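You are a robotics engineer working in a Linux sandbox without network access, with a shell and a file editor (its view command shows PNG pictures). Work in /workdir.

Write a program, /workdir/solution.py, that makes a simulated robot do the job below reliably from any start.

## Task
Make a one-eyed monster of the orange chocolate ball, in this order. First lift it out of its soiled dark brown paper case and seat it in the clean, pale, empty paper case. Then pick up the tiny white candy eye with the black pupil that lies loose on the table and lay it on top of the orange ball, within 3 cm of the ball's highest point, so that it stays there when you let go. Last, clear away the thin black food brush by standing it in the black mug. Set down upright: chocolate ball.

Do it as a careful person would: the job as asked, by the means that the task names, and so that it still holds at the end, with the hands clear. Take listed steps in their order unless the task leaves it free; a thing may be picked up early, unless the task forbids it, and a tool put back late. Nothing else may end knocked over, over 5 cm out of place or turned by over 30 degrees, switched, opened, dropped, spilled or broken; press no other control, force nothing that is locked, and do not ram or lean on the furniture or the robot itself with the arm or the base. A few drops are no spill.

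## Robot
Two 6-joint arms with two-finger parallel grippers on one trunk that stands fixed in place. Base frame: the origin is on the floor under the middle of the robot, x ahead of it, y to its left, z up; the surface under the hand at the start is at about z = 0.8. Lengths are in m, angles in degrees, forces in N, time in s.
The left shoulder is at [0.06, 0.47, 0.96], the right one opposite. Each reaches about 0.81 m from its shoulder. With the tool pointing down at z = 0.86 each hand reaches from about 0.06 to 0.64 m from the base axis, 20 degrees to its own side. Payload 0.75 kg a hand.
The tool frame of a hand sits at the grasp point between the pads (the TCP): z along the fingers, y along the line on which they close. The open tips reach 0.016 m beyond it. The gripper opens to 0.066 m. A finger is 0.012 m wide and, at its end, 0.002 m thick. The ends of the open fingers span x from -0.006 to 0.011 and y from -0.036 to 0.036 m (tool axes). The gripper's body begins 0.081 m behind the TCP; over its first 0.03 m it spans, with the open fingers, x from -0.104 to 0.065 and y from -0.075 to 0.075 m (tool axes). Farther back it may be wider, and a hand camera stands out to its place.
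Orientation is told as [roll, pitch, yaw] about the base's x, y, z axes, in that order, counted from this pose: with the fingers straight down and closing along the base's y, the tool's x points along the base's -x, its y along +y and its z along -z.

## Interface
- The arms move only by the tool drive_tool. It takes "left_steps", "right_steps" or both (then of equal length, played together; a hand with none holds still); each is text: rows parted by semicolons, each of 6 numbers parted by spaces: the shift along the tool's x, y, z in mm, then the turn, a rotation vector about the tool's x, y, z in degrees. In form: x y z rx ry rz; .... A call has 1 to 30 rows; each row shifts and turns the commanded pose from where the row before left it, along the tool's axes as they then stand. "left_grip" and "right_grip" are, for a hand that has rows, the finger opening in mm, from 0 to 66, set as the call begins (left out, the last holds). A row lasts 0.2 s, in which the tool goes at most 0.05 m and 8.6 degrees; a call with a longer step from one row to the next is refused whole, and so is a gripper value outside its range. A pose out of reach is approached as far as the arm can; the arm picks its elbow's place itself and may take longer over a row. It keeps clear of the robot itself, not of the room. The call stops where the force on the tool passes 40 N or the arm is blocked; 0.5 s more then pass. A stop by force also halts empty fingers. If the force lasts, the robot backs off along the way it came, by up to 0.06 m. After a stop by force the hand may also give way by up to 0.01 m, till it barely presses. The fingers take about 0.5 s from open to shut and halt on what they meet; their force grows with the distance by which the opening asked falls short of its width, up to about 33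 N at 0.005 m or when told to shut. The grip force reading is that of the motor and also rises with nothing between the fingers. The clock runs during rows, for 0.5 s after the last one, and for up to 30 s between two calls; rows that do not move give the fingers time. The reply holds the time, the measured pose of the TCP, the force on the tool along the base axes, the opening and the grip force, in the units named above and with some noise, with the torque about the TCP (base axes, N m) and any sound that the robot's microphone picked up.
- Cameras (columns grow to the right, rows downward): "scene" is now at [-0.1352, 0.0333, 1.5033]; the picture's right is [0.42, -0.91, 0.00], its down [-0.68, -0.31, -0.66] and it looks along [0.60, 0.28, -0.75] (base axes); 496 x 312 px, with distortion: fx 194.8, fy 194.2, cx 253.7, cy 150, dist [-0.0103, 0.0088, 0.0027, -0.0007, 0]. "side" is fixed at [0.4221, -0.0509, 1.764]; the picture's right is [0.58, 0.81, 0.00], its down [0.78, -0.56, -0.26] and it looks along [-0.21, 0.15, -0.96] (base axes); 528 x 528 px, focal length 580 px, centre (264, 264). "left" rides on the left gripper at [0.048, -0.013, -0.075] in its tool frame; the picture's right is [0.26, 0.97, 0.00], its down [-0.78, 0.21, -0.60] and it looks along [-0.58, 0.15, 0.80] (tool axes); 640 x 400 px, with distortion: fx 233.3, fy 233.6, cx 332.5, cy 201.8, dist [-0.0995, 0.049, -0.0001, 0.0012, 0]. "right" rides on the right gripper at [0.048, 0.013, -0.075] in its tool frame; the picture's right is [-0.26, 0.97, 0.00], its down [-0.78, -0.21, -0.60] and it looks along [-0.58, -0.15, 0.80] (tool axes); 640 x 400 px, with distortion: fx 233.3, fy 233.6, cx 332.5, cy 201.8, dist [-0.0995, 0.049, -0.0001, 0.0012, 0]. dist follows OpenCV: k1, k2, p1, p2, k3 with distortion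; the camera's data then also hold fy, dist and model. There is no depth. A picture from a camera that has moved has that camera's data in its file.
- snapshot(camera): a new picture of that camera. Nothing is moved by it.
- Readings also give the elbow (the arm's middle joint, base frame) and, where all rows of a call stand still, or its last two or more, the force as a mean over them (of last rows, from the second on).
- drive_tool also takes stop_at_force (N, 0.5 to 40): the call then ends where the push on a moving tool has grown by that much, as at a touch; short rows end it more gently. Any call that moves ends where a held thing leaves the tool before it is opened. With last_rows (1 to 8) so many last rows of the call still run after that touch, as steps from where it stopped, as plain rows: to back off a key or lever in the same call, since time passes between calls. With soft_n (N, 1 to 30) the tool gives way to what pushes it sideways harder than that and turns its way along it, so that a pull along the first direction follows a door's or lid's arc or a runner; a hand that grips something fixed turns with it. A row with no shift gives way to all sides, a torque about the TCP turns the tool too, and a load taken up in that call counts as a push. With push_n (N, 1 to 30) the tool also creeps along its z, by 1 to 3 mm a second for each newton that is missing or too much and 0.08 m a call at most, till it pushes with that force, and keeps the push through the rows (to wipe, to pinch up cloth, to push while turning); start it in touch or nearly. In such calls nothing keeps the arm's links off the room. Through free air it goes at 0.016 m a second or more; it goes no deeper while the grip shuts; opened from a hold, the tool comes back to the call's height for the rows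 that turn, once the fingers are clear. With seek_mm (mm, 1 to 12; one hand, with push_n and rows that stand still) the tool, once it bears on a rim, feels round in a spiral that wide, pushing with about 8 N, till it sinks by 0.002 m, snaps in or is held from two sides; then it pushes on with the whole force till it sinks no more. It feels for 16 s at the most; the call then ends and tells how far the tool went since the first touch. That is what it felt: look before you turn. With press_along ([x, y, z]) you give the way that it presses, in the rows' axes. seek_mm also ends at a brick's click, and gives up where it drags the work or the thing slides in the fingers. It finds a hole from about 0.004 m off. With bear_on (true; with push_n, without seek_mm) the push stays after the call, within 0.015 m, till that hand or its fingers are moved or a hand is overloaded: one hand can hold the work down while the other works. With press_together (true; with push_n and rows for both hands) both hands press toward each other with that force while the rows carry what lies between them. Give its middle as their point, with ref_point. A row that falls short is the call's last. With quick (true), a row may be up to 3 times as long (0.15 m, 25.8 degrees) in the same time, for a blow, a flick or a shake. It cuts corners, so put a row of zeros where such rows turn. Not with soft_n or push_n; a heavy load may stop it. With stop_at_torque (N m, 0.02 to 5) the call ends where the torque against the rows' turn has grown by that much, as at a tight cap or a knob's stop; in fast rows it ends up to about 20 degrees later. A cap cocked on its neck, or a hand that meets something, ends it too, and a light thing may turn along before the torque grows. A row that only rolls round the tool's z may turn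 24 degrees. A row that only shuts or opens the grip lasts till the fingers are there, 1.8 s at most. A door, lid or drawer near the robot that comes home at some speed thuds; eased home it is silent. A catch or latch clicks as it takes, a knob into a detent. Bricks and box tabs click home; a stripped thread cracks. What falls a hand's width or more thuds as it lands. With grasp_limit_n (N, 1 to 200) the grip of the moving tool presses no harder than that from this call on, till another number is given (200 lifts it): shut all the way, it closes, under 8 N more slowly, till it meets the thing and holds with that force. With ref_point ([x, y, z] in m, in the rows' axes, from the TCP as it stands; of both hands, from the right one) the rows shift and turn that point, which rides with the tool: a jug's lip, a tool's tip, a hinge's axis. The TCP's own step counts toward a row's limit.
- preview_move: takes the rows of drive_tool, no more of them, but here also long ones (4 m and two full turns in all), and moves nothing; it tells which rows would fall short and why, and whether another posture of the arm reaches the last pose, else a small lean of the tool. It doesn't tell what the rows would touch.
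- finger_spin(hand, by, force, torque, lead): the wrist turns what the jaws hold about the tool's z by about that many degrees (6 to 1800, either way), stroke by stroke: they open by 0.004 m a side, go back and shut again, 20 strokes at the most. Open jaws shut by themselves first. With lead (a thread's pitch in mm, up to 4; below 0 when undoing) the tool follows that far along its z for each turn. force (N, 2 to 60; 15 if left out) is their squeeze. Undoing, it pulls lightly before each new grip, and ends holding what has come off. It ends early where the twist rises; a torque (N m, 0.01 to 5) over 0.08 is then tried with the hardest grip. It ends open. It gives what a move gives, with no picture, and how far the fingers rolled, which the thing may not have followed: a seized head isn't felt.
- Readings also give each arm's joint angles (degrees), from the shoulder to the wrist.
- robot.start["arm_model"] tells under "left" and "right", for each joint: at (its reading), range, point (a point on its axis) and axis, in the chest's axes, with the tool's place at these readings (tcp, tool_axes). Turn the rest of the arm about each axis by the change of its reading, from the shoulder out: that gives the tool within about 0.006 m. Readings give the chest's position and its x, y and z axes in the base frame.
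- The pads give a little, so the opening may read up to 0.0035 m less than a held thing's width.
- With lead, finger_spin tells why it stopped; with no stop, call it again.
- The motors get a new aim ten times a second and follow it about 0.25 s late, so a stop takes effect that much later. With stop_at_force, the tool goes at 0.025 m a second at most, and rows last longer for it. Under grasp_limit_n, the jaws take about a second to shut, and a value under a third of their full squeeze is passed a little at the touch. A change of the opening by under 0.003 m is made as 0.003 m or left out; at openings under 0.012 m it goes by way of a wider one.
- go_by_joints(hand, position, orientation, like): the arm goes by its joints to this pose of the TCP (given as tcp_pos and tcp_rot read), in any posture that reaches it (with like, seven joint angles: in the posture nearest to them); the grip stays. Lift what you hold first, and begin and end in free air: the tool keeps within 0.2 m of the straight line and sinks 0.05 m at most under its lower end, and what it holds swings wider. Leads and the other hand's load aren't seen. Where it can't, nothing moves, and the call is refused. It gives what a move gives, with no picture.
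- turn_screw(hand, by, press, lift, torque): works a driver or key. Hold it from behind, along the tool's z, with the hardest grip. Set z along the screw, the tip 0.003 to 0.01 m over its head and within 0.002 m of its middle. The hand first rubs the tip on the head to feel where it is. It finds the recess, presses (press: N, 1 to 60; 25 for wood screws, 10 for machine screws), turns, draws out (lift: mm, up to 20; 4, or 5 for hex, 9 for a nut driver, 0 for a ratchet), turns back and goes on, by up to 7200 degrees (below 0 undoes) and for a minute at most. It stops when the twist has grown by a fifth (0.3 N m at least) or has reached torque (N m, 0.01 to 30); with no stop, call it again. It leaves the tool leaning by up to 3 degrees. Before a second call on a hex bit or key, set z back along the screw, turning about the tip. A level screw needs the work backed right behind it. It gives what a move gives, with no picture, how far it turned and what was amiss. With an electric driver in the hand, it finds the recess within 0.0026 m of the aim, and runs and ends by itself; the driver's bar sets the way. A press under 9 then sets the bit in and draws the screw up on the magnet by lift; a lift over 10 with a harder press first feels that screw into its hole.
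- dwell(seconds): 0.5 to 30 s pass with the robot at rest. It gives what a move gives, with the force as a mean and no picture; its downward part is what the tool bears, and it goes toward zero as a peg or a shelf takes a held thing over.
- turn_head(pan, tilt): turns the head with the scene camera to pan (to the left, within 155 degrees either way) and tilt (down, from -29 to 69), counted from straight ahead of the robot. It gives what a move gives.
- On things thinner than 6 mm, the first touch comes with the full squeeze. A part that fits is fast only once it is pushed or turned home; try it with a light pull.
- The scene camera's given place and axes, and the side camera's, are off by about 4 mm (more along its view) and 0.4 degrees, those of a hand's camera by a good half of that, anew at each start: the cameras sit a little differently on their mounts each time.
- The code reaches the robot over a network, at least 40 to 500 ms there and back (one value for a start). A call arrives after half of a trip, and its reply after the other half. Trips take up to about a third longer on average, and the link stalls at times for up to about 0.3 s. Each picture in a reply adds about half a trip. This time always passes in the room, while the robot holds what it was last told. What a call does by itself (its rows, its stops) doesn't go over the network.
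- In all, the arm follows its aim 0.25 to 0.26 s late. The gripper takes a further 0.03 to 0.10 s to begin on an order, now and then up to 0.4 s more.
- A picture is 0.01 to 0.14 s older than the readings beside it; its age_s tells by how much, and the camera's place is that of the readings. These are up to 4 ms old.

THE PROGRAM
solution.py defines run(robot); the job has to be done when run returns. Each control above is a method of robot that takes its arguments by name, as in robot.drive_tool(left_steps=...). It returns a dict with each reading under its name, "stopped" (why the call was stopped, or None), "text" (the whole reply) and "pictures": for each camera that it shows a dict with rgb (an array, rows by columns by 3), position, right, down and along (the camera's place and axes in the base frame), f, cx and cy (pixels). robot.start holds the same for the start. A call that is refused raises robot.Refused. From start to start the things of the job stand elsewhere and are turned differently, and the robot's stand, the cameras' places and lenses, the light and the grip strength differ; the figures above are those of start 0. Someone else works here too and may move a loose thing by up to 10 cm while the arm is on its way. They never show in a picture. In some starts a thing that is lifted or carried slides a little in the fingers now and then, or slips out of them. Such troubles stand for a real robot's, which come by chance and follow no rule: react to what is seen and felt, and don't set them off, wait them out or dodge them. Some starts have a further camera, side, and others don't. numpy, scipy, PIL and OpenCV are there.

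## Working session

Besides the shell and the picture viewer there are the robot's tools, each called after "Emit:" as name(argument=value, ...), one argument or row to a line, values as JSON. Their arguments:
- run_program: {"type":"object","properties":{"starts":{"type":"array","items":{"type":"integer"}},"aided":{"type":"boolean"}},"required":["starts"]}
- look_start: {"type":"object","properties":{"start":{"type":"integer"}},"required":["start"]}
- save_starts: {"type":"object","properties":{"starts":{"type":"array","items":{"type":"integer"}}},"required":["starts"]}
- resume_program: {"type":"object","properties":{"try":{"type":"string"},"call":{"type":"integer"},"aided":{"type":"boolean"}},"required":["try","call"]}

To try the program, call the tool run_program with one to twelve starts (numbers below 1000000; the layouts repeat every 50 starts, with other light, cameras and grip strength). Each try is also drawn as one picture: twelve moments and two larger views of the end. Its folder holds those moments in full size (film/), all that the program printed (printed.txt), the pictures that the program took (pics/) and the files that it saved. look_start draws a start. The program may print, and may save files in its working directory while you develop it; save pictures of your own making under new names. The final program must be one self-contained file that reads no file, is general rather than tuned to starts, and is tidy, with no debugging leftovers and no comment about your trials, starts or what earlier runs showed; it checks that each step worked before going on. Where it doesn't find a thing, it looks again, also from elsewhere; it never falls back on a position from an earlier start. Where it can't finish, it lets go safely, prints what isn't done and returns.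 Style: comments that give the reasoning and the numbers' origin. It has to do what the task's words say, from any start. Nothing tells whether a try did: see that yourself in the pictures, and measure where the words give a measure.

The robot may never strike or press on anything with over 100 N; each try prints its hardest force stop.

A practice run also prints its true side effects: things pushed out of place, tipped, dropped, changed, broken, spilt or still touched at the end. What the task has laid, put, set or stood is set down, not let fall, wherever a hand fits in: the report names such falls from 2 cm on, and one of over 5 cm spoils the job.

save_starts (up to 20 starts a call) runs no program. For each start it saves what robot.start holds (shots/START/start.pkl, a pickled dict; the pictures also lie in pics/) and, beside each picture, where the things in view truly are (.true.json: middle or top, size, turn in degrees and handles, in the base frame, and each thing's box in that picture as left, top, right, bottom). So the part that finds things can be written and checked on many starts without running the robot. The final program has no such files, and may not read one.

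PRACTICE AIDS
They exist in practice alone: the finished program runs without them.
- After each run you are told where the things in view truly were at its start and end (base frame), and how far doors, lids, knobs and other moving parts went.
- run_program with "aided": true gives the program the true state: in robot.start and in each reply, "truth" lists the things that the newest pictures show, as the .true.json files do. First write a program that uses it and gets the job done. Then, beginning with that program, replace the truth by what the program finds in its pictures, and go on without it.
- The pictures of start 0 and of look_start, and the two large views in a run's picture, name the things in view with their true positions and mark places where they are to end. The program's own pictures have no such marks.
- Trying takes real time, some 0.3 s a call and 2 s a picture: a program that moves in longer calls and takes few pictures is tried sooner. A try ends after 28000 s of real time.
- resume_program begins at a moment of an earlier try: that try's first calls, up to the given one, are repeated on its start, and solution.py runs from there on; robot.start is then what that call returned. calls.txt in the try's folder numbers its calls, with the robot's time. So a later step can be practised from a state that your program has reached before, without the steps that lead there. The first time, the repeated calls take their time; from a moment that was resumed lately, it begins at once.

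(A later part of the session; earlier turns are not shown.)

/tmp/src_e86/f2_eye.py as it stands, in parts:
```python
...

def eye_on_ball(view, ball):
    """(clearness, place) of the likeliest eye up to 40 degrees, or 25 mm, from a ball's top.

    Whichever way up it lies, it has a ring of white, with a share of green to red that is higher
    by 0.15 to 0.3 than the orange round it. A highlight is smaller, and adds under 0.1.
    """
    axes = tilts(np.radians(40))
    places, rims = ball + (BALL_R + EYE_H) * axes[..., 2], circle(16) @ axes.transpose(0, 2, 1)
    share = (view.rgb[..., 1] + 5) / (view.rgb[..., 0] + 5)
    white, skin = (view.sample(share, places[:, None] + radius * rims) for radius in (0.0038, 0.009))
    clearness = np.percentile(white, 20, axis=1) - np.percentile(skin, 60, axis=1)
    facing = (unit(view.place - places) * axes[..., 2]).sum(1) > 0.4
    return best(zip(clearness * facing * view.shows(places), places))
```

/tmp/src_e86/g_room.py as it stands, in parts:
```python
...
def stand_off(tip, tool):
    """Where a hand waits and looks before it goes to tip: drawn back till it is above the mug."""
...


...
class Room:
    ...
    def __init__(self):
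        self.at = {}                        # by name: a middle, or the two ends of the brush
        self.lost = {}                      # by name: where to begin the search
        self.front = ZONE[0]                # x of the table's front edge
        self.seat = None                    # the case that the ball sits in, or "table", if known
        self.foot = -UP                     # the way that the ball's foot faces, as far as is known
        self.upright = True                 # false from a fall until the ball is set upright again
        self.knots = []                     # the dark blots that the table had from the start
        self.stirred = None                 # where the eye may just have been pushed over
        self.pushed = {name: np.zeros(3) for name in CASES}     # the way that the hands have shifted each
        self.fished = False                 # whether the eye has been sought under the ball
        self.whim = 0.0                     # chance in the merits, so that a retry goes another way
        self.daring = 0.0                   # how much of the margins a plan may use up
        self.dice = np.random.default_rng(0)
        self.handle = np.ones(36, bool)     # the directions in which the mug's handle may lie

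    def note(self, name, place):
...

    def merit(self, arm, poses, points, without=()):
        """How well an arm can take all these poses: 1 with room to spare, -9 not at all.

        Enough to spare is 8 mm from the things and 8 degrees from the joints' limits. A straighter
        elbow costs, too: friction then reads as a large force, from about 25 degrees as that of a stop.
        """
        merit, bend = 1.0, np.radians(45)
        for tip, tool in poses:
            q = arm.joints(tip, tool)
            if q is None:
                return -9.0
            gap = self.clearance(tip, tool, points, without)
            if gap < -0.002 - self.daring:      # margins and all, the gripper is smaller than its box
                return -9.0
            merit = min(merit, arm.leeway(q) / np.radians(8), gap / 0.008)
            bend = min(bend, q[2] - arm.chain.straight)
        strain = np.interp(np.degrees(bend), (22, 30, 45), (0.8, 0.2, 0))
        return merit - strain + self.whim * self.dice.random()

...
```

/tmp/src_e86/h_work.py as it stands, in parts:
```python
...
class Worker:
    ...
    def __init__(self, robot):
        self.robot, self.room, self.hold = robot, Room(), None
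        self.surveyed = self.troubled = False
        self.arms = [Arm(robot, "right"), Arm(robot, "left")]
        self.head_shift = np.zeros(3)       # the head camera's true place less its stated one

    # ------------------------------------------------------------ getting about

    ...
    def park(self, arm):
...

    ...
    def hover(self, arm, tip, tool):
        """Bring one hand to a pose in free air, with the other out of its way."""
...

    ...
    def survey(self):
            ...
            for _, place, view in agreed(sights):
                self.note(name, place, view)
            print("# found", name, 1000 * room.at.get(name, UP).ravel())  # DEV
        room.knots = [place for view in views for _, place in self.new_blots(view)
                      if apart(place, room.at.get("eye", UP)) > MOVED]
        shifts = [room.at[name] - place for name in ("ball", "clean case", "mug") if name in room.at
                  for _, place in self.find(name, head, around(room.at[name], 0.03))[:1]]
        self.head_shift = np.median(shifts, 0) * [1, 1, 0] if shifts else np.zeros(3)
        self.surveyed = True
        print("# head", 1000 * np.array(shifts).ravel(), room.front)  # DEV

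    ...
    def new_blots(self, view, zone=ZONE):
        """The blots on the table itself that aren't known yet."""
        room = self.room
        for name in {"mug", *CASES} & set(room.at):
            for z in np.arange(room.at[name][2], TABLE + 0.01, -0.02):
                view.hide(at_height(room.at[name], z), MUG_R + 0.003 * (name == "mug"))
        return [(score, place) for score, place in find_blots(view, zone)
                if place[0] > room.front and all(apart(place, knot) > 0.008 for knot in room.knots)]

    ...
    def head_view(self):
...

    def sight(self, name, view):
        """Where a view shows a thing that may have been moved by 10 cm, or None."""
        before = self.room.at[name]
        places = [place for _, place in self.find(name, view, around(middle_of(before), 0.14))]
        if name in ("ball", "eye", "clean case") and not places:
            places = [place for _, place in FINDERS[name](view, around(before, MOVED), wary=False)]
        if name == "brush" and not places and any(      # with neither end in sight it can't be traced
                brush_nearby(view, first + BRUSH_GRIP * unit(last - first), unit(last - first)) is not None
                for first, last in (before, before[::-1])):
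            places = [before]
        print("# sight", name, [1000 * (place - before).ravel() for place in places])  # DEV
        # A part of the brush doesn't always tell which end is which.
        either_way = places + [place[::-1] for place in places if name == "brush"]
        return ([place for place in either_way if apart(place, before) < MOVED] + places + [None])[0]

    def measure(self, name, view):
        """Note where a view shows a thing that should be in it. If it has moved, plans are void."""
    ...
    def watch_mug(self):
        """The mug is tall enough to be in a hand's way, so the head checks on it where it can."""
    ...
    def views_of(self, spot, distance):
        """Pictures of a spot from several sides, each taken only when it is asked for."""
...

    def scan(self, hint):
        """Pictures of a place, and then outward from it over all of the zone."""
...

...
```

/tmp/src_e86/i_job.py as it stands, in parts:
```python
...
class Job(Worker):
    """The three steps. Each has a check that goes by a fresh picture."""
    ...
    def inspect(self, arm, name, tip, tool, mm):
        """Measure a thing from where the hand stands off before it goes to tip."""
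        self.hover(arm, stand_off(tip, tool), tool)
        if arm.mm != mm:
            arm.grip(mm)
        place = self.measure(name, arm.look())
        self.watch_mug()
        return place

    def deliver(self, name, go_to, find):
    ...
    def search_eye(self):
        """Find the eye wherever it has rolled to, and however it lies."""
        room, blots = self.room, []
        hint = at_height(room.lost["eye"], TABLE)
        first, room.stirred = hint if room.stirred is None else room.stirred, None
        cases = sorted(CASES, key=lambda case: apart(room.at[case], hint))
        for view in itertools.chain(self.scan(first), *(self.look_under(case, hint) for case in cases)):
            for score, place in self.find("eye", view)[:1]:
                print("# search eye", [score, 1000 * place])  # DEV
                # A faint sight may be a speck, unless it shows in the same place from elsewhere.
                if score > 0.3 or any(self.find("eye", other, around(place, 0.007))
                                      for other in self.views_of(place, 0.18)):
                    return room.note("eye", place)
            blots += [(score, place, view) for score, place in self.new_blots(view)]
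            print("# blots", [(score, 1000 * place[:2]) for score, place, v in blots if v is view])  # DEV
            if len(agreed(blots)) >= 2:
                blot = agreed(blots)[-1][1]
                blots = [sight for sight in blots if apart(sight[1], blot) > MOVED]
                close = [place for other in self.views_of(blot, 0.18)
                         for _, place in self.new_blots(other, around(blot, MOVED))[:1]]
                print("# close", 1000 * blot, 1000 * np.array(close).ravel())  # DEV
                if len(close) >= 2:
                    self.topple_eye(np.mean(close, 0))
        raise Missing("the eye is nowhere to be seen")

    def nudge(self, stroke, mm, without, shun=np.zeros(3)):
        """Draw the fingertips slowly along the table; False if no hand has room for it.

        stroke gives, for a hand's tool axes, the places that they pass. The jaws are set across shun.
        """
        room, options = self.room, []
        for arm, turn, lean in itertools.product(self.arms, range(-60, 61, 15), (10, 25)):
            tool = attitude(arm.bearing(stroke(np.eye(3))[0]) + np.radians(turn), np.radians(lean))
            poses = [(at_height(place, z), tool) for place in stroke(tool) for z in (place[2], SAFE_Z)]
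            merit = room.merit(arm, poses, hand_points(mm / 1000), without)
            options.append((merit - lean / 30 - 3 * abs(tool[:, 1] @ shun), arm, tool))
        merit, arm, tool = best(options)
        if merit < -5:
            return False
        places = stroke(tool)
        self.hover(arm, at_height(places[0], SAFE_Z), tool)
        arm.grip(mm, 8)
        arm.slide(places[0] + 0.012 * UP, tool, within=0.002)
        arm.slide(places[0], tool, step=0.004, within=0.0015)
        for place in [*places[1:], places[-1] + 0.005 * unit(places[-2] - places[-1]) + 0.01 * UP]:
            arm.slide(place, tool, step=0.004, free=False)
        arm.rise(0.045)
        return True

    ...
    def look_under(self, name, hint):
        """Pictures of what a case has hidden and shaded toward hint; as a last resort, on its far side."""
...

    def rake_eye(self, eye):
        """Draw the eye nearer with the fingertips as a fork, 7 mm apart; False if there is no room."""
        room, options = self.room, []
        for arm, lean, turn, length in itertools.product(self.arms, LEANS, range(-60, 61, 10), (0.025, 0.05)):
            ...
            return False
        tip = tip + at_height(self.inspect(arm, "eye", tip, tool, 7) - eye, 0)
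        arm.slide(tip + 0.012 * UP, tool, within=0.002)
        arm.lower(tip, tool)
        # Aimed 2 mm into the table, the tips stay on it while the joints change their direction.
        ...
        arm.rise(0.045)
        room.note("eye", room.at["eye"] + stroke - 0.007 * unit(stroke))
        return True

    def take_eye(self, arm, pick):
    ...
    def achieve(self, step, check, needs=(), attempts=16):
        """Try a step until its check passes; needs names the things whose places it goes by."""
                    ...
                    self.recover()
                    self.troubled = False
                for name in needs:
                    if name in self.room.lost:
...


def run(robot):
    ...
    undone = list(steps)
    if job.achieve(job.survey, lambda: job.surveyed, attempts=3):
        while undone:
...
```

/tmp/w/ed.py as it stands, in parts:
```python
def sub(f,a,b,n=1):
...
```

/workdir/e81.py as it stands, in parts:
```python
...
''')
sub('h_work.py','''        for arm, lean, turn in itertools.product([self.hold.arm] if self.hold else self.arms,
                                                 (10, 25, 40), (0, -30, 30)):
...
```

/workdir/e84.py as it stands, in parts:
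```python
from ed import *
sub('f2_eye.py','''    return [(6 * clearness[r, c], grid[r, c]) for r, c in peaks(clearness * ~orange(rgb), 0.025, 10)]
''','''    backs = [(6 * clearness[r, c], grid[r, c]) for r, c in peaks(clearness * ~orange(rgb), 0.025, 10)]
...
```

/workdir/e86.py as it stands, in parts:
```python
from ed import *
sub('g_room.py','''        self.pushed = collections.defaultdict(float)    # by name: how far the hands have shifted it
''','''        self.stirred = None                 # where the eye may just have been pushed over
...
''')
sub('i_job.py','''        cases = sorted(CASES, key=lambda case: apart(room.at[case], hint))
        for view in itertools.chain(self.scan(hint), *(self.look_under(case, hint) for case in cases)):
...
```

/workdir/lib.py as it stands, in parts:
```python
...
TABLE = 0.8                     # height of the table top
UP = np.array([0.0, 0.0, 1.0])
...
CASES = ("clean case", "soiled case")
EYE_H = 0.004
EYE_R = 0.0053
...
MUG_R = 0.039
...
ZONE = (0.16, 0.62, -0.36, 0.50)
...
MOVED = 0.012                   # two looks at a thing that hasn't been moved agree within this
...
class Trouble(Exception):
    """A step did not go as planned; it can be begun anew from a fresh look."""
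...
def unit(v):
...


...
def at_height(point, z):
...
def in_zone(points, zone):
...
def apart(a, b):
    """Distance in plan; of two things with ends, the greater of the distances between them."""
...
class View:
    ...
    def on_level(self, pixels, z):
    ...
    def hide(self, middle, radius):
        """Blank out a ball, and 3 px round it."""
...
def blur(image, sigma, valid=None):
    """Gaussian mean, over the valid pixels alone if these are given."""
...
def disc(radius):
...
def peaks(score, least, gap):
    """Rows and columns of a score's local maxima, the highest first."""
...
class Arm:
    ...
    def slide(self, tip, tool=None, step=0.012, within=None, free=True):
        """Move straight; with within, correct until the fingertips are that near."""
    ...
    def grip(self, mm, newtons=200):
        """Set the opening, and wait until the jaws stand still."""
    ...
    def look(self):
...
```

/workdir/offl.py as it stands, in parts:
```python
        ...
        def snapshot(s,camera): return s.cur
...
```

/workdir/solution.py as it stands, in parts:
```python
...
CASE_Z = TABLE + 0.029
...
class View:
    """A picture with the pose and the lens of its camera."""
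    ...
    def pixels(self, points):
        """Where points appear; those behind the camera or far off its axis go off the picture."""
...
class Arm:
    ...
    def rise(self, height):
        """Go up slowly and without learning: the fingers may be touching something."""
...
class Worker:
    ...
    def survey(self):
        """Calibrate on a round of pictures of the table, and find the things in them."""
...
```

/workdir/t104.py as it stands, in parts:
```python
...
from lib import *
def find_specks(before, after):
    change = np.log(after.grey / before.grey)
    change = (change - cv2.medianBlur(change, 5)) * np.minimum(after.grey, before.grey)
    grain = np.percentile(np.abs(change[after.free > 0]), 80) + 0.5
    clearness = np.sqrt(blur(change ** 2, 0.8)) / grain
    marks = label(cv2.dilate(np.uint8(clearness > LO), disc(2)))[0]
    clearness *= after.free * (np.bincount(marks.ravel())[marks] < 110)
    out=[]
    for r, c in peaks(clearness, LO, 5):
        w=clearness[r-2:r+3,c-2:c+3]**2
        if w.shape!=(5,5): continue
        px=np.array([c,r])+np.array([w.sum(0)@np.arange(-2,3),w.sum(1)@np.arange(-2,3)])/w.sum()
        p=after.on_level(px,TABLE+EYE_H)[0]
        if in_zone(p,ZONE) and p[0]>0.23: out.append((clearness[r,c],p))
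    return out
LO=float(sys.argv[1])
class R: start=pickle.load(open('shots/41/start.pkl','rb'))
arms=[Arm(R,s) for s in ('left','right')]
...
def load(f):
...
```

```bash
cd /workdir && cat > e87.py <<'E'
from ed import sub
sub('f2_eye.py', '''def eye_on_ball(view, ball):''', '''def find_specks(before, after):
    """Where a speck has come or gone between two pictures of the resting head, the clearest first.

    The eye covers 2 by 2 px there, and however it lies, it mostly changes them by 5 to 15 times
    the grain. Shadows go with the median; what is larger changes a ring of 4 px round it, too.
    """
    change = np.log(after.grey / before.grey)
    change = (change - cv2.medianBlur(change, 5)) * np.minimum(after.grey, before.grey)
    size = np.sqrt(blur(change ** 2, 0.8)) / (np.percentile(np.abs(change), 80) + 0.5)
    clearness = (size - cv2.dilate(size, disc(5) - np.pad(disc(3), 2))) * before.free * after.free
    # A weighted mean of the pixels' own columns and rows gives the fraction of a pixel.
    middles = np.stack([blur(index, 1.5, size ** 2) for index in np.indices(size.shape)[::-1]], -1)
    return [(clearness[r, c], after.on_level(middles[r, c], TABLE + EYE_H)[0])
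            for r, c in peaks(clearness, 3.5, 5)]


def eye_on_ball(view, ball):''')
sub('h_work.py', '''        self.head_shift = np.zeros(3)       # the head camera's true place less its stated one
''', '''        self.head_shift = np.zeros(3)       # the head camera's true place less its stated one
        self.first_view = None              # its picture of the table before anything was touched
''')
sub('h_work.py', '''        self.surveyed = True
''', '''        self.first_view = self.table_view()
''')
sub('h_work.py', '''        self.surveyed = self.troubled = False
''', '''        self.troubled = False
''')
sub('i_job.py', '''lambda: job.surveyed,''', '''lambda: job.first_view is not None,''')
sub('h_work.py', '''        for name in {"mug", *CASES} & set(room.at):
            for z in np.arange(room.at[name][2], TABLE + 0.01, -0.02):
                view.hide(at_height(room.at[name], z), MUG_R + 0.003 * (name == "mug"))
''', '''        room.blank_out(view)
''')
sub('g_room.py', '''    def merit(self, arm,''', '''    def blank_out(self, view):
        """Hide the mug and the cases in a picture."""
        for name in {"mug", *CASES} & set(self.at):
            for z in np.arange(self.at[name][2], TABLE + 0.01, -0.02):
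                view.hide(at_height(self.at[name], z), MUG_R + 0.003 * (name == "mug"))

    def merit(self, arm,''')
sub('h_work.py', '''    def sight(self, name, view):''', '''    def table_view(self):
        """The head's picture without the hands, their shadows and the things that it knows of."""
        for arm in self.arms:
            self.park(arm)
        view = self.head_view()
        self.room.blank_out(view)
        if "eye" in self.room.at:
            view.hide(self.room.at["eye"], EYE_R)
        return view

    def sight(self, name, view):''')
sub('g_room.py', '''        self.stirred = None ''', '''        self.raked = []                     # the specks that have been taken for the eye
        self.stirred = None ''')
sub('i_job.py', '''        for view in itertools.chain(self.scan(first), *(self.look_under(case, hint) for case in cases)):
''', '''        for view in itertools.chain(self.look_at_specks(), self.scan(first),
                                    *(self.look_under(case, hint) for case in cases)):
''')
sub('i_job.py', '''    def nudge(self, stroke,''', '''    def look_at_specks(self):
        """Pictures of what is new on the table. If they aren't enough, the fingers draw it nearer.

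        On the lace, the eye is hard to tell from the threads unless its pupil is up.
        """
        room = self.room
        specks = [place for _, place in find_specks(self.first_view, self.table_view())
                  if in_zone(place, ZONE) and place[0] > room.front]
        print('#specks', [(round(float(k), 1), np.round(1000 * p[:2])) for k, p in find_specks(self.first_view, self.table_view()) if in_zone(p, ZONE)])  # DEV
        for speck in specks[:2]:
            yield from self.views_of(speck, 0.18)
        for speck in specks[:2]:
            # The fork may miss it; what hasn't moved at the third go is something else.
            if sum(apart(speck, other) < MOVED for other in room.raked) < 3:
                room.raked.append(speck)
                if speck[0] > room.front + 0.12 and self.rake_eye(at_height(speck, TABLE)):
                    raise Trouble("the eye may have been hidden in the lace")

    def nudge(self, stroke,''')
sub('i_job.py', '''        tip = tip + at_height(self.inspect(arm, "eye", tip, tool, 7) - eye, 0)
        arm.slide(tip + 0.012 * UP, tool, within=0.002)
''', '''        self.hover(arm, stand_off(tip, tool), tool)
        arm.grip(7)
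        if "eye" in room.at:
            tip = tip + at_height(self.measure("eye", arm.look()) - eye, 0)
        self.watch_mug()
        arm.slide(tip + 0.012 * UP, tool, within=0.002)
''')
sub('i_job.py', '''        room.note("eye", room.at["eye"] + stroke - 0.007 * unit(stroke))
        return True
''', '''        room.stirred = room.at.get("eye", eye) + stroke - 0.007 * unit(stroke)
        if "eye" in room.at:
            room.note("eye", room.stirred)
        return True
''')
E
python e87.py && ./build.sh lib && python -c "import lib" && grep -n "stirred" src/*.py
```

```text
src/g_room.py:41:        self.stirred = None                 # where the eye may just have been pushed over
src/i_job.py:233:        first, room.stirred = hint if room.stirred is None else room.stirred, None
src/i_job.py:313:                room.stirred = at_height(blot, TABLE)
src/i_job.py:367:        room.stirred = room.at.get("eye", eye) + stroke - 0.007 * unit(stroke)
src/i_job.py:369:            room.note("eye", room.stirred)
```

```bash
cd /workdir && cat > e88.py <<'E'
from ed import sub
sub('i_job.py', '''        self.hover(arm, stand_off(tip, tool), tool)
        arm.grip(7)
        if "eye" in room.at:
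            tip = tip + at_height(self.measure("eye", arm.look()) - eye, 0)
        self.watch_mug()
''', '''        if "eye" in room.at:
            tip = tip + at_height(self.inspect(arm, "eye", tip, tool, 7) - eye, 0)
        else:       # only the head has seen it
            self.hover(arm, stand_off(tip, tool), tool)
            arm.grip(7)
''')
sub('i_job.py', '''        room.stirred = room.at.get("eye", eye) + stroke - 0.007 * unit(stroke)
        if "eye" in room.at:
            room.note("eye", room.stirred)
        return True
''', '''        drawn = stroke - 0.007 * unit(stroke)
        if "eye" in room.at:
            room.note("eye", room.at["eye"] + drawn)
        else:
            room.stirred = eye + drawn
        return True
''')
sub('g_room.py', "# where the eye may just have been pushed over", "# where the eye may just have been pushed to")
E
python e88.py && cat > x12.py <<'E'


# test: go on from the slip in 069_start41, with that try's first head picture
def run(robot):
    import pickle, json
    st = dict(robot.start)
    st['pictures'] = {c: robot.snapshot(camera=c)['pictures'][c] for c in ('left', 'right')}
    st['arm_model'] = pickle.load(open('/workdir/shots/41/start.pkl', 'rb'))['arm_model']
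    last = [None]
    class W:
        Refused = robot.Refused
        start = st
        def __getattr__(s, name):
            def call(**kw):
                r = getattr(robot, name)(**kw)
                for x in r.get('truth') or []:
                    if x['name'] == 'candy eye' and last[0] != (x['centre'], x.get('tilt')):
                        last[0] = (x['centre'], x.get('tilt'))
                        if x['centre'][2] < 0.81: print('  eye', last[0])
                return r
            return call
    job = Job(W())
    for arm in job.arms:
        arm.rise(0.05)
        arm.grip(66)
    job.survey()
    room = job.room
    print({k: np.round(1000 * v).tolist() for k, v in room.at.items()}, job.head_shift)
    room.at['soiled case'] = np.array([0.48, -0.04, CASE_Z]); room.seat = 'clean case'; room.lost.pop('clean case', 0)
    room.note('ball', room.at['ball'])
    f = '/workdir/runs/069_start41/pics/044_scene'
    d = json.load(open(f + '.json')); d['rgb'] = cv2.imread(f + '.png')[..., ::-1]
    old = View(d); old.place += job.head_shift
    room.blank_out(old); old.hide(old.on_level([job.first_view.pixels(np.array([0.354, -0.07, 0.804]) + job.head_shift)], 0.804)[0], EYE_R)
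    job.first_view = old
    room.lost['eye'] = np.array([0.46, 0.08, 0.87]); room.at.pop('eye', 0)
    job.scan = lambda hint: job.views_of(hint, 0.22)
    job.look_under = lambda *a: iter(())
    print(job.achieve(job.place_eye, job.eye_is_on_ball, ('mug', 'ball'), attempts=8))
E
./build.sh x12.py && python -c "import ast;ast.parse(open('solution.py').read())" && echo ok
```

```text
ok
```

Emit:
resume_program(
  try="069_start41",
  call=115,
  aided=true,
)

```text
start 41: the program ran to its end; ended at 350 s after 43 calls; force stops 0; side effects: none; picture: runs/072_start41/film.png
truly, at the start (base frame, m): chocolate bomb middle [0.48, -0.04, 0.833], turned -90.0 degrees; paper case middle [0.48, 0.1, 0.814], turned -90.0 degrees; food brush middle [0.349, 0.139, 0.803], turned -33.0 degrees; mug middle [0.42, 0.365, 0.847], turned 85.0 degrees; soiled paper case middle [0.48, -0.04, 0.814], turned -90.0 degrees
truly, at the end (base frame, m): chocolate bomb middle [0.482, 0.098, 0.833], turned -81.0 degrees; paper case middle [0.48, 0.1, 0.814], turned -90.0 degrees; candy eye middle [0.489, 0.097, 0.866], turned -25.0 degrees; food brush middle [0.349, 0.139, 0.803], turned -33.0 degrees; mug middle [0.42, 0.365, 0.847], turned 85.0 degrees; soiled paper case middle [0.48, -0.04, 0.814], turned -90.0 degrees; chocolate bomb with eyes middle [0.711, 0.103, 0.833], turned -90.0 degrees; paper case of the bomb with eyes middle [0.712, 0.1, 0.815], turned -70.0 degrees; skeleton hand ornament middle [0.698, 0.267, 0.821], turned -90.0 degrees; small bowl middle [0.767, 0.044, 0.82], turned -90.0 degrees; string lights middle [0.811, 0.128, 0.81]; short flameless candle middle [0.748, -0.138, 0.875], turned -50.0 degrees; round piping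 nozzle middle [0.572, -0.344, 0.814], turned -4.0 degrees; bat stopper middle [0.859, 0.053, 0.934], turned -95.0 degrees; round-tip piping bag middle [0.569, -0.438, 0.82]; lace cloth middle [0.837, 0.13, 0.8], its own corners [[0.538, 0.53, 0.8], [0.538, -0.27, 0.8], [1.135, -0.27, 0.8], [1.135, 0.53, 0.8]], 100% lying open
truly, parts that move: right table drawer slides from 0 (shut) to 360 (open) mm: 0 at the start, 0 to 0 on the way, 0 at the end; left table drawer slides from 0 (shut) to 360 (open) mm: 0 at the start, 0 to 0 on the way, 0 at the end; remote off button slides from 0 (shut) to 2 (open) mm: -0 at the start, -0 to -0 on the way, -0 at the end; remote on button slides from 0 (shut) to 2 (open) mm: -0 at the start, -0 to -0 on the way, -0 at the end; string lights switch slides from -12 (shut) to 0 (open) mm: -0 at the start, -0 to -0 on the way, -0 at the end
# cal 0.8743752970463072
# found mug [417. 348. 895.]
# found ball [482.29136671  98.90334841 833.        ]
# found clean case [570.26105674 269.19576851 829.        ]
# found eye [   0.    0. 1000.]
# found brush [284.80921305 183.31194169 803.         412.31183742  98.74196606
 803.        ]
# head [-3.17640301 -5.74835547  0.         -6.         -3.          0.        ] 0.28400000000000014
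{'mug': [417.0, 348.0, 895.0], 'ball': [482.0, 99.0, 833.0], 'soiled case': [482.0, 99.0, 829.0], 'clean case': [570.0, 269.0, 829.0], 'brush': [[285.0, 183.0, 803.0], [412.0, 99.0, 803.0]]} [-0.0045882  -0.00437418  0.        ]
# sight ball [array([ 0.31022888, -0.23915305, -0.68833486]), array([ 0.30928305, -0.23238403, -0.69135734]), array([ 0.30504012, -0.23239318, -0.68790865])]
# eye on ball 0.27454644 [ 6.08588808 -0.06693574 35.48179091]
True
```

Emit:
resume_program(
  try="069_start41",
  call=121,
  aided=true,
)

```text
start 41: the program ran to its end; ended at 468 s after 96 calls; force stops 0; side effects: none; picture: runs/073_start41/film.png
truly, at the start (base frame, m): chocolate bomb middle [0.48, -0.04, 0.833], turned -90.0 degrees; paper case middle [0.48, 0.1, 0.814], turned -90.0 degrees; food brush middle [0.349, 0.139, 0.803], turned -33.0 degrees; mug middle [0.42, 0.365, 0.847], turned 85.0 degrees; soiled paper case middle [0.48, -0.04, 0.814], turned -90.0 degrees
truly, at the end (base frame, m): chocolate bomb middle [0.482, 0.098, 0.833], turned -81.0 degrees; paper case middle [0.48, 0.1, 0.814], turned -90.0 degrees; candy eye middle [0.484, 0.099, 0.867], turned 179.0 degrees; food brush middle [0.349, 0.139, 0.803], turned -33.0 degrees; mug middle [0.42, 0.365, 0.847], turned 85.0 degrees; soiled paper case middle [0.48, -0.04, 0.814], turned -90.0 degrees; chocolate bomb with eyes middle [0.712, 0.103, 0.833], turned -90.0 degrees; paper case of the bomb with eyes middle [0.712, 0.1, 0.815], turned -70.0 degrees; skeleton hand ornament middle [0.698, 0.267, 0.821], turned -90.0 degrees; small bowl middle [0.767, 0.044, 0.82], turned -90.0 degrees; string lights middle [0.811, 0.128, 0.81]; short flameless candle middle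 [0.748, -0.138, 0.875], turned -50.0 degrees; round piping nozzle middle [0.572, -0.344, 0.814], turned -4.0 degrees; round-tip piping bag middle [0.569, -0.438, 0.82]; bat stopper middle [0.859, 0.053, 0.934], turned -95.0 degrees; lace cloth middle [0.837, 0.13, 0.8], its own corners [[0.538, 0.53, 0.8], [0.538, -0.27, 0.8], [1.135, -0.27, 0.8], [1.135, 0.53, 0.8]], 100% lying open
truly, parts that move: right table drawer slides from 0 (shut) to 360 (open) mm: 0 at the start, 0 to 0 on the way, 0 at the end; left table drawer slides from 0 (shut) to 360 (open) mm: 0 at the start, 0 to 0 on the way, 0 at the end; remote off button slides from 0 (shut) to 2 (open) mm: -0 at the start, -0 to -0 on the way, -0 at the end; remote on button slides from 0 (shut) to 2 (open) mm: -0 at the start, -0 to -0 on the way, -0 at the end; string lights switch slides from -12 (shut) to 0 (open) mm: -0 at the start, -0 to -0 on the way, -0 at the end
2, -1.24345139])]
# eye on ball 0.030370146 [-9.83643379 -6.00757941 34.10503716]
# sight ball [array([-0.52814476, -0.34461667,  1.6844737 ]), array([-0.53087966, -0.34278384,  1.68852551]), array([-0.55120325, -0.32245128,  1.7793993 ])]
# eye on ball 0.03750971 [-2.95009736  2.95009736 35.75743071]
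# sight ball [array([-0.43049472,  0.28574084,  2.3894651 ]), array([-0.42927058,  0.27550351,  2.3965877 ]), array([-0.40473456,  0.29548344,  2.39057193])]
# eye on ball 0.051555395 [  1.047515   -13.81340628  33.22788767]
#specks [(11.9, array([544.,  46.]))]
# search eye [np.float32(0.4328085), array([538.6,  46.6, 804. ])]
# plan rake -0.6009243276404532 left 35.0 [-47.41584841 -15.86623206  -0.        ]
# sight eye [array([-0.6, -0.6,  0. ])]
# sight mug []
# mug contrast nan
  eye ([0.539, 0.047, 0.802], 177)
# touch [0.81885725 0.29147815 1.4046801 ] 1.612956295267474
  eye ([0.539, 0.046, 0.802], 177)
# touch [0.80805913 0.27970936 1.39807271] 3.6063489069363373
  eye ([0.539, 0.047, 0.802], 177)
  eye ([0.494, 0.032, 0.802], 180)
# plan eye left 10.0 -0.593932823896571 10 0
# sight ball [array([ 0.94006286, -0.2749214 , -3.60709091]), array([ 0.95413567, -0.29397262, -3.64014286]), array([ 0.90495449, -0.23151522, -3.51069545])]
# sight mug [array([ 1., -1.,  0.])]
# mug contrast 0.742081977994173
# sight ball [array([-0.35277896,  0.0356293 ,  0.57389462]), array([-0.35360965,  0.03591886,  0.57783978]), array([-0.40852884,  0.12553927,  0.68184476])]
# sight eye [array([-2.2,  0.2,  0. ])]
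# sight mug [array([-1., -1.,  0.])]
# mug contrast 0.7544300462831748
# touch [-1.0118755   0.74266577 -0.07861757] 0.0
# touch [-1.00547152  0.73703373 -0.17772592] 1.90089165613516
# eye miss [-1.21319342  0.47325187  0.21391873] 799.8222740814716 [[], [], [0.31]]
  eye ([0.496, 0.035, 0.802], 180)
# grip eye 0.0098 11.2
# low route 7
# sight ball [array([ 0.01384058,  0.13715962, -0.65768686]), array([ 0.00842038,  0.13340885, -0.63444434]), array([ 0.01382468,  0.13663657, -0.65407463])]
# touch [0.20738074 1.17212817 3.82512206] 0.0
# touch [0.72750273 0.94825655 3.41440959] 1.5892875302841984
# touch [0.92171334 0.3484105  1.01260178] 0.0
# touch [ 1.22802721  0.53874525 -0.4864896 ] 0.0
# over ball [ 1.22802721  0.53874525 -0.4864896 ] False
# sight ball [array([0.09976717, 0.17878849, 0.3785125 ]), array([0.10385923, 0.17087124, 0.35940282]), array([0.11367951, 0.16418312, 0.32498139])]
# eye on ball 0.3310966 [ 2.08209504 -0.0672212  35.9396767 ]
True
```

```bash
cd /workdir && ls && cat final.sh dev.sh build.sh && wc -l src/*.py final_v4.py.bak
```

```text
__pycache__
allv.py
build.sh
caserows.pkl
common.py
dev.sh
disc.pkl
e1.py
e40.py
e41.py
e42.py
e43.py
e44.py
e45.py
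e46.py
e47.py
e48.py
e49.py
e50.py
e51.py
e52.py
e53.py
e54.py
e55.py
e56.py
e57.py
e58.py
e59.py
e60.py
e61.py
e62.py
e63.py
e64.py
e65.py
e66.py
e67.py
e68.py
e69.py
e70.py
e71.py
e72.py
e73.py
e74.py
e75.py
e76.py
e77.py
e78.py
e79.py
e80.py
e81.py
e82.py
e83.py
e84.py
e85.py
e86.py
e87.py
e88.py
ed.py
ev.py
fallen.pkl
fallen2.pkl
feet.pkl
final.sh
final_v1.py.bak
final_v2.py.bak
final_v3.py.bak
final_v4.py.bak
fing.py
fing2.py
fingfit.pkl
handviews.pkl
hv.py
jl.py
lg.py
lib.py
map.npy
mont.py
mugrows.pkl
mugviews.pkl
offl.py
old
old50.py
pf.py
pics
plot.py
pm.py
poses.pkl
pv.py
pw.py
rel.pkl
rel2.pkl
rp.py
rpl.py
runs
shots
sm.py
solution.py
specks.pkl
src
start0
t1.py
t10.py
t100.py
t101.py
t102.py
t103.py
t104.py
t11.py
t12.py
t13.py
t14.py
t15.py
t16.py
t17.py
t18.py
t19.py
t2.py
t20.py
t21.py
t22.py
t23.py
t24.py
t25.py
t26.py
t27.py
t28.py
t29.py
t3.py
t30.py
t31.py
t32.py
t33.py
t34.py
t35.py
t36.py
t37.py
t38.py
t39.py
t4.py
t40.py
t41.py
t42.py
t43.py
t44.py
t45.py
t46.py
t47.py
t48.py
t49.py
t5.py
t50.py
t51.py
t52.py
t53.py
t54.py
t55.py
t56.py
t6.py
t60.py
t61.py
t62.py
t63.py
t64.py
t65.py
t66.py
t67.py
t68.py
t69.py
t7.py
t70.py
t71.py
t72.py
t73.py
t74.py
t75.py
t76.py
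t77.py
t78.py
t79.py
t8.py
t80.py
t81.py
t82.py
t83.py
t84.py
t85.py
t86.py
t87.py
t88.py
t89.py
t9.py
t90.py
t91.py
t92.py
t93.py
t94.py
t95.py
t96.py
t97.py
t98.py
t99.py
tmap.py
vis0.py
x1.py
x10.py
x11.py
x12.py
x2.py
x3.py
x4.py
x5.py
x6.py
x7.py
x8.py
x9.py
#!/bin/bash
cd /workdir; ./build.sh lib; grep -v '# DEV$' lib.py | python -c "import sys;print(sys.stdin.read().rstrip())" > ${1:-solution.py}
#!/bin/bash
# dev.sh [try call [experiment file]]
cd /workdir; ./build.sh src/z_dev.py $3
[ -n "$1" ] && sed -i "s/^RESUME = None/RESUME = ('$1', $2)/" solution.py
python -c "import ast;ast.parse(open('solution.py').read())"
#!/bin/bash
# usage: build.sh [extra dev files]
cd /workdir
cat $(ls src/[a-y]_*.py src/[a-y][0-9]_*.py | LC_ALL=C sort) > lib.py
[ "$1" = lib ] || cat lib.py "$@" > solution.py
    18 src/a_head.py
   132 src/b_const.py
   123 src/c_view.py
   309 src/d_arm.py
   139 src/e_cal.py
    98 src/f1_ball.py
   115 src/f2_eye.py
   140 src/f3_case.py
   103 src/f4_brush.py
   139 src/g_room.py
   342 src/h_work.py
   706 src/i_job.py
    49 src/z_dev.py
  2272 final_v4.py.bak
  4685 total
```

```bash
cd /workdir && ./final.sh /tmp/new_final.py && diff -u final_v4.py.bak /tmp/new_final.py; cat x7.py; cat x11.py
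```

```text
--- final_v4.py.bak	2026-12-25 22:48:55.803607001 +0000
+++ /tmp/new_final.py	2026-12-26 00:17:15.767770870 +0000
@@ -898,6 +898,22 @@
             if view.threads(grid[r, c], 0.012) < 0.03]
 
 
+def find_specks(before, after):
+    """Where a speck has come or gone between two pictures of the resting head, the clearest first.
+
+    The eye covers 2 by 2 px there, and however it lies, it mostly changes them by 5 to 15 times
+    the grain. Shadows go with the median; what is larger changes a ring of 4 px round it, too.
+    """
+    change = np.log(after.grey / before.grey)
+    change = (change - cv2.medianBlur(change, 5)) * np.minimum(after.grey, before.grey)
+    size = np.sqrt(blur(change ** 2, 0.8)) / (np.percentile(np.abs(change), 80) + 0.5)
+    clearness = (size - cv2.dilate(size, disc(5) - np.pad(disc(3), 2))) * before.free * after.free
+    # A weighted mean of the pixels' own columns and rows gives the fraction of a pixel.
+    middles = np.stack([blur(index, 1.5, size ** 2) for index in np.indices(size.shape)[::-1]], -1)
+    return [(clearness[r, c], after.on_level(middles[r, c], TABLE + EYE_H)[0])
+            for r, c in peaks(clearness, 3.5, 5)]
+
+
 def eye_on_ball(view, ball):
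     """(clearness, place) of the likeliest eye up to 40 degrees, or 25 mm, from a ball's top.
 
@@ -1194,7 +1210,8 @@
         self.foot = -UP                     # the way that the ball's foot faces, as far as is known
         self.upright = True                 # false from a fall until the ball is set upright again
         self.knots = []                     # the dark blots that the table had from the start
-        self.stirred = None                 # where the eye may just have been pushed over
+        self.raked = []                     # the specks that have been taken for the eye
+        self.stirred = None                 # where the eye may just have been pushed to
         self.pushed = {name: np.zeros(3) for name in CASES}     # the way that the hands have shifted each
         self.fished = False                 # whether the eye has been sought under the ball
         self.whim = 0.0                     # chance in the merits, so that a retry goes another way
@@ -1253,6 +1270,12 @@
         return any(apart(view.on_level(view.pixels(place), spot[2]), spot) < MUG_R
                    for name, spot in self.at.items() if name in names)
 
+    def blank_out(self, view):
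+        """Hide the mug and the cases in a picture."""
+        for name in {"mug", *CASES} & set(self.at):
+            for z in np.arange(self.at[name][2], TABLE + 0.01, -0.02):
+                view.hide(at_height(self.at[name], z), MUG_R + 0.003 * (name == "mug"))
+
     def merit(self, arm, poses, points, without=()):
         """How well an arm can take all these poses: 1 with room to spare, -9 not at all.
 
@@ -1333,9 +1356,10 @@
 
     def __init__(self, robot):
         self.robot, self.room, self.hold = robot, Room(), None
-        self.surveyed = self.troubled = False
+        self.troubled = False
         self.arms = [Arm(robot, "right"), Arm(robot, "left")]
         self.head_shift = np.zeros(3)       # the head camera's true place less its stated one
+        self.first_view = None              # its picture of the table before anything was touched
 
     # ------------------------------------------------------------ getting about
 
@@ -1417,7 +1441,7 @@
         shifts = [room.at[name] - place for name in ("ball", "clean case", "mug") if name in room.at
                   for _, place in self.find(name, head, around(room.at[name], 0.03))[:1]]
         self.head_shift = np.median(shifts, 0) * [1, 1, 0] if shifts else np.zeros(3)
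-        self.surveyed = True
+        self.first_view = self.table_view()
 
     def find(self, name, view, zone=ZONE):
         """A finder's sights, less those beyond the table's edge and those on other things."""
@@ -1430,9 +1454,7 @@
     def new_blots(self, view, zone=ZONE):
         """The blots on the table itself that aren't known yet."""
         room = self.room
-        for name in {"mug", *CASES} & set(room.at):
-            for z in np.arange(room.at[name][2], TABLE + 0.01, -0.02):
-                view.hide(at_height(room.at[name], z), MUG_R + 0.003 * (name == "mug"))
+        room.blank_out(view)
         return [(score, place) for score, place in find_blots(view, zone)
                 if place[0] > room.front and all(apart(place, knot) > 0.008 for knot in room.knots)]
 
@@ -1448,6 +1470,16 @@
             arm.mask_links(view)
         return view
 
+    def table_view(self):
+        """The head's picture without the hands, their shadows and the things that it knows of."""
+        for arm in self.arms:
+            self.park(arm)
+        view = self.head_view()
+        self.room.blank_out(view)
+        if "eye" in self.room.at:
+            view.hide(self.room.at["eye"], EYE_R)
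+        return view
+
     def sight(self, name, view):
         """Where a view shows a thing that may have been moved by 10 cm, or None."""
         before = self.room.at[name]
@@ -1840,7 +1872,8 @@
         hint = at_height(room.lost["eye"], TABLE)
         first, room.stirred = hint if room.stirred is None else room.stirred, None
         cases = sorted(CASES, key=lambda case: apart(room.at[case], hint))
-        for view in itertools.chain(self.scan(first), *(self.look_under(case, hint) for case in cases)):
+        for view in itertools.chain(self.look_at_specks(), self.scan(first),
+                                    *(self.look_under(case, hint) for case in cases)):
             for score, place in self.find("eye", view)[:1]:
                 # A faint sight may be a speck, unless it shows in the same place from elsewhere.
                 if score > 0.3 or any(self.find("eye", other, around(place, 0.007))
@@ -1856,6 +1889,23 @@
                     self.topple_eye(np.mean(close, 0))
         raise Missing("the eye is nowhere to be seen")
 
+    def look_at_specks(self):
+        """Pictures of what is new on the table. If they aren't enough, the fingers draw it nearer.
+
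+        On the lace, the eye is hard to tell from the threads unless its pupil is up.
+        """
+        room = self.room
+        specks = [place for _, place in find_specks(self.first_view, self.table_view())
+                  if in_zone(place, ZONE) and place[0] > room.front]
+        for speck in specks[:2]:
+            yield from self.views_of(speck, 0.18)
+        for speck in specks[:2]:
+            # The fork may miss it; what hasn't moved at the third go is something else.
+            if sum(apart(speck, other) < MOVED for other in room.raked) < 3:
+                room.raked.append(speck)
+                if speck[0] > room.front + 0.12 and self.rake_eye(at_height(speck, TABLE)):
+                    raise Trouble("the eye may have been hidden in the lace")
+
     def nudge(self, stroke, mm, without, shun=np.zeros(3)):
         """Draw the fingertips slowly along the table; False if no hand has room for it.
 
@@ -1939,13 +1989,21 @@
         merit, arm, tip, tool, stroke = best(options)
         if merit < -5:
             return False
-        tip = tip + at_height(self.inspect(arm, "eye", tip, tool, 7) - eye, 0)
+        if "eye" in room.at:
+            tip = tip + at_height(self.inspect(arm, "eye", tip, tool, 7) - eye, 0)
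+        else:       # only the head has seen it
+            self.hover(arm, stand_off(tip, tool), tool)
+            arm.grip(7)
         arm.slide(tip + 0.012 * UP, tool, within=0.002)
         arm.lower(tip, tool)
         # Aimed 2 mm into the table, the tips stay on it while the joints change their direction.
         arm.slide(arm.pose()[0] + stroke - 0.002 * UP, tool, step=0.004, free=False)
         arm.rise(0.045)
-        room.note("eye", room.at["eye"] + stroke - 0.007 * unit(stroke))
+        drawn = stroke - 0.007 * unit(stroke)
+        if "eye" in room.at:
+            room.note("eye", room.at["eye"] + drawn)
+        else:
+            room.stirred = eye + drawn
         return True
 
     def take_eye(self, arm, pick):
@@ -2256,7 +2314,7 @@
              eye: (job.place_eye, job.eye_is_on_ball, ("mug", "ball")),
              brush: (job.stow_brush, job.brush_is_in_mug, ("mug", "brush"))}
     undone = list(steps)
-    if job.achieve(job.survey, lambda: job.surveyed, attempts=3):
+    if job.achieve(job.survey, lambda: job.first_view is not None, attempts=3):
         while undone:
             if job.achieve(*steps[undone[0]]):
                 del undone[0]


# test hook: the first carry leaves the eye far back, on the lace
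_carry = Job.carry_low
def _far(self, arm, tip, tool):
    if self.__dict__.setdefault('drops', 0):
        return _carry(self, arm, tip, tool)
    self.drops += 1
    rng = np.random.default_rng(int(abs(tip[0] * 1e6)))
    for _ in range(200):
        spot = np.array([rng.uniform(0.55, 0.605), rng.uniform(-0.15, 0.22), TABLE + 0.004])
        if min(apart(spot, middle_of(p)) for p in self.room.at.values()) < 0.075:
            continue
        m, t = best((m - lean, t) for lean in LEANS for m, t in self.room.grasps(arm, spot, lean, flat_grasp, AJAR))
        if m > -3:
            break
    print('TEST spot', 1000 * spot, np.degrees(lean_of(t)))
    self.hover(arm, spot + 0.03 * UP, t)
    arm.lower(spot + 0.002 * UP, t)
    arm.grip(24); arm.rise(0.02); arm.grip(0)
    raise Trouble('TEST drop')
Job.carry_low = _far
Job.stow_brush = lambda self: None
Job.brush_is_in_mug = lambda self: True
_achieve = Job.achieve
Job.achieve = lambda self, step, check, needs=(), attempts=6: _achieve(self, step, check, needs, min(attempts, 10))
Job.fish_eye = lambda self: False


# test hook: the first carry lets the eye go somewhere on the last part of its way, in motion
_follow, _carry = Arm.follow, Job.carry_low
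def _drop(self, arm, tip, tool):
    if self.__dict__.setdefault('drops', 0):
        return _carry(self, arm, tip, tool)
    self.drops += 1
    rng = np.random.default_rng(int(abs(tip[0] * 1e6)))
    def follow(path, free=True):
        del arm.follow
        fine = [q for a, b in zip(path[-7:-1], path[-6:]) for q in np.linspace(a, b, 4)[1:]]
        k = int(rng.integers(4, 15))
        print('TEST at', 1000 * (arm.pose(fine[k])[0] - tip))
        arm.follow(path[:-6] + fine[:k + 1][::-3][::-1])
        arm.send([arm.aim + (fine[k + 2] - fine[k])], **{arm.side + '_grip': 16, 'grasp_limit_n': 200})
        arm.grip(0)
        raise Trouble('TEST drop')
    arm.follow = follow
    _carry(self, arm, tip, tool)
Job.carry_low = _drop
Job.stow_brush = lambda self: None
Job.brush_is_in_mug = lambda self: True
```

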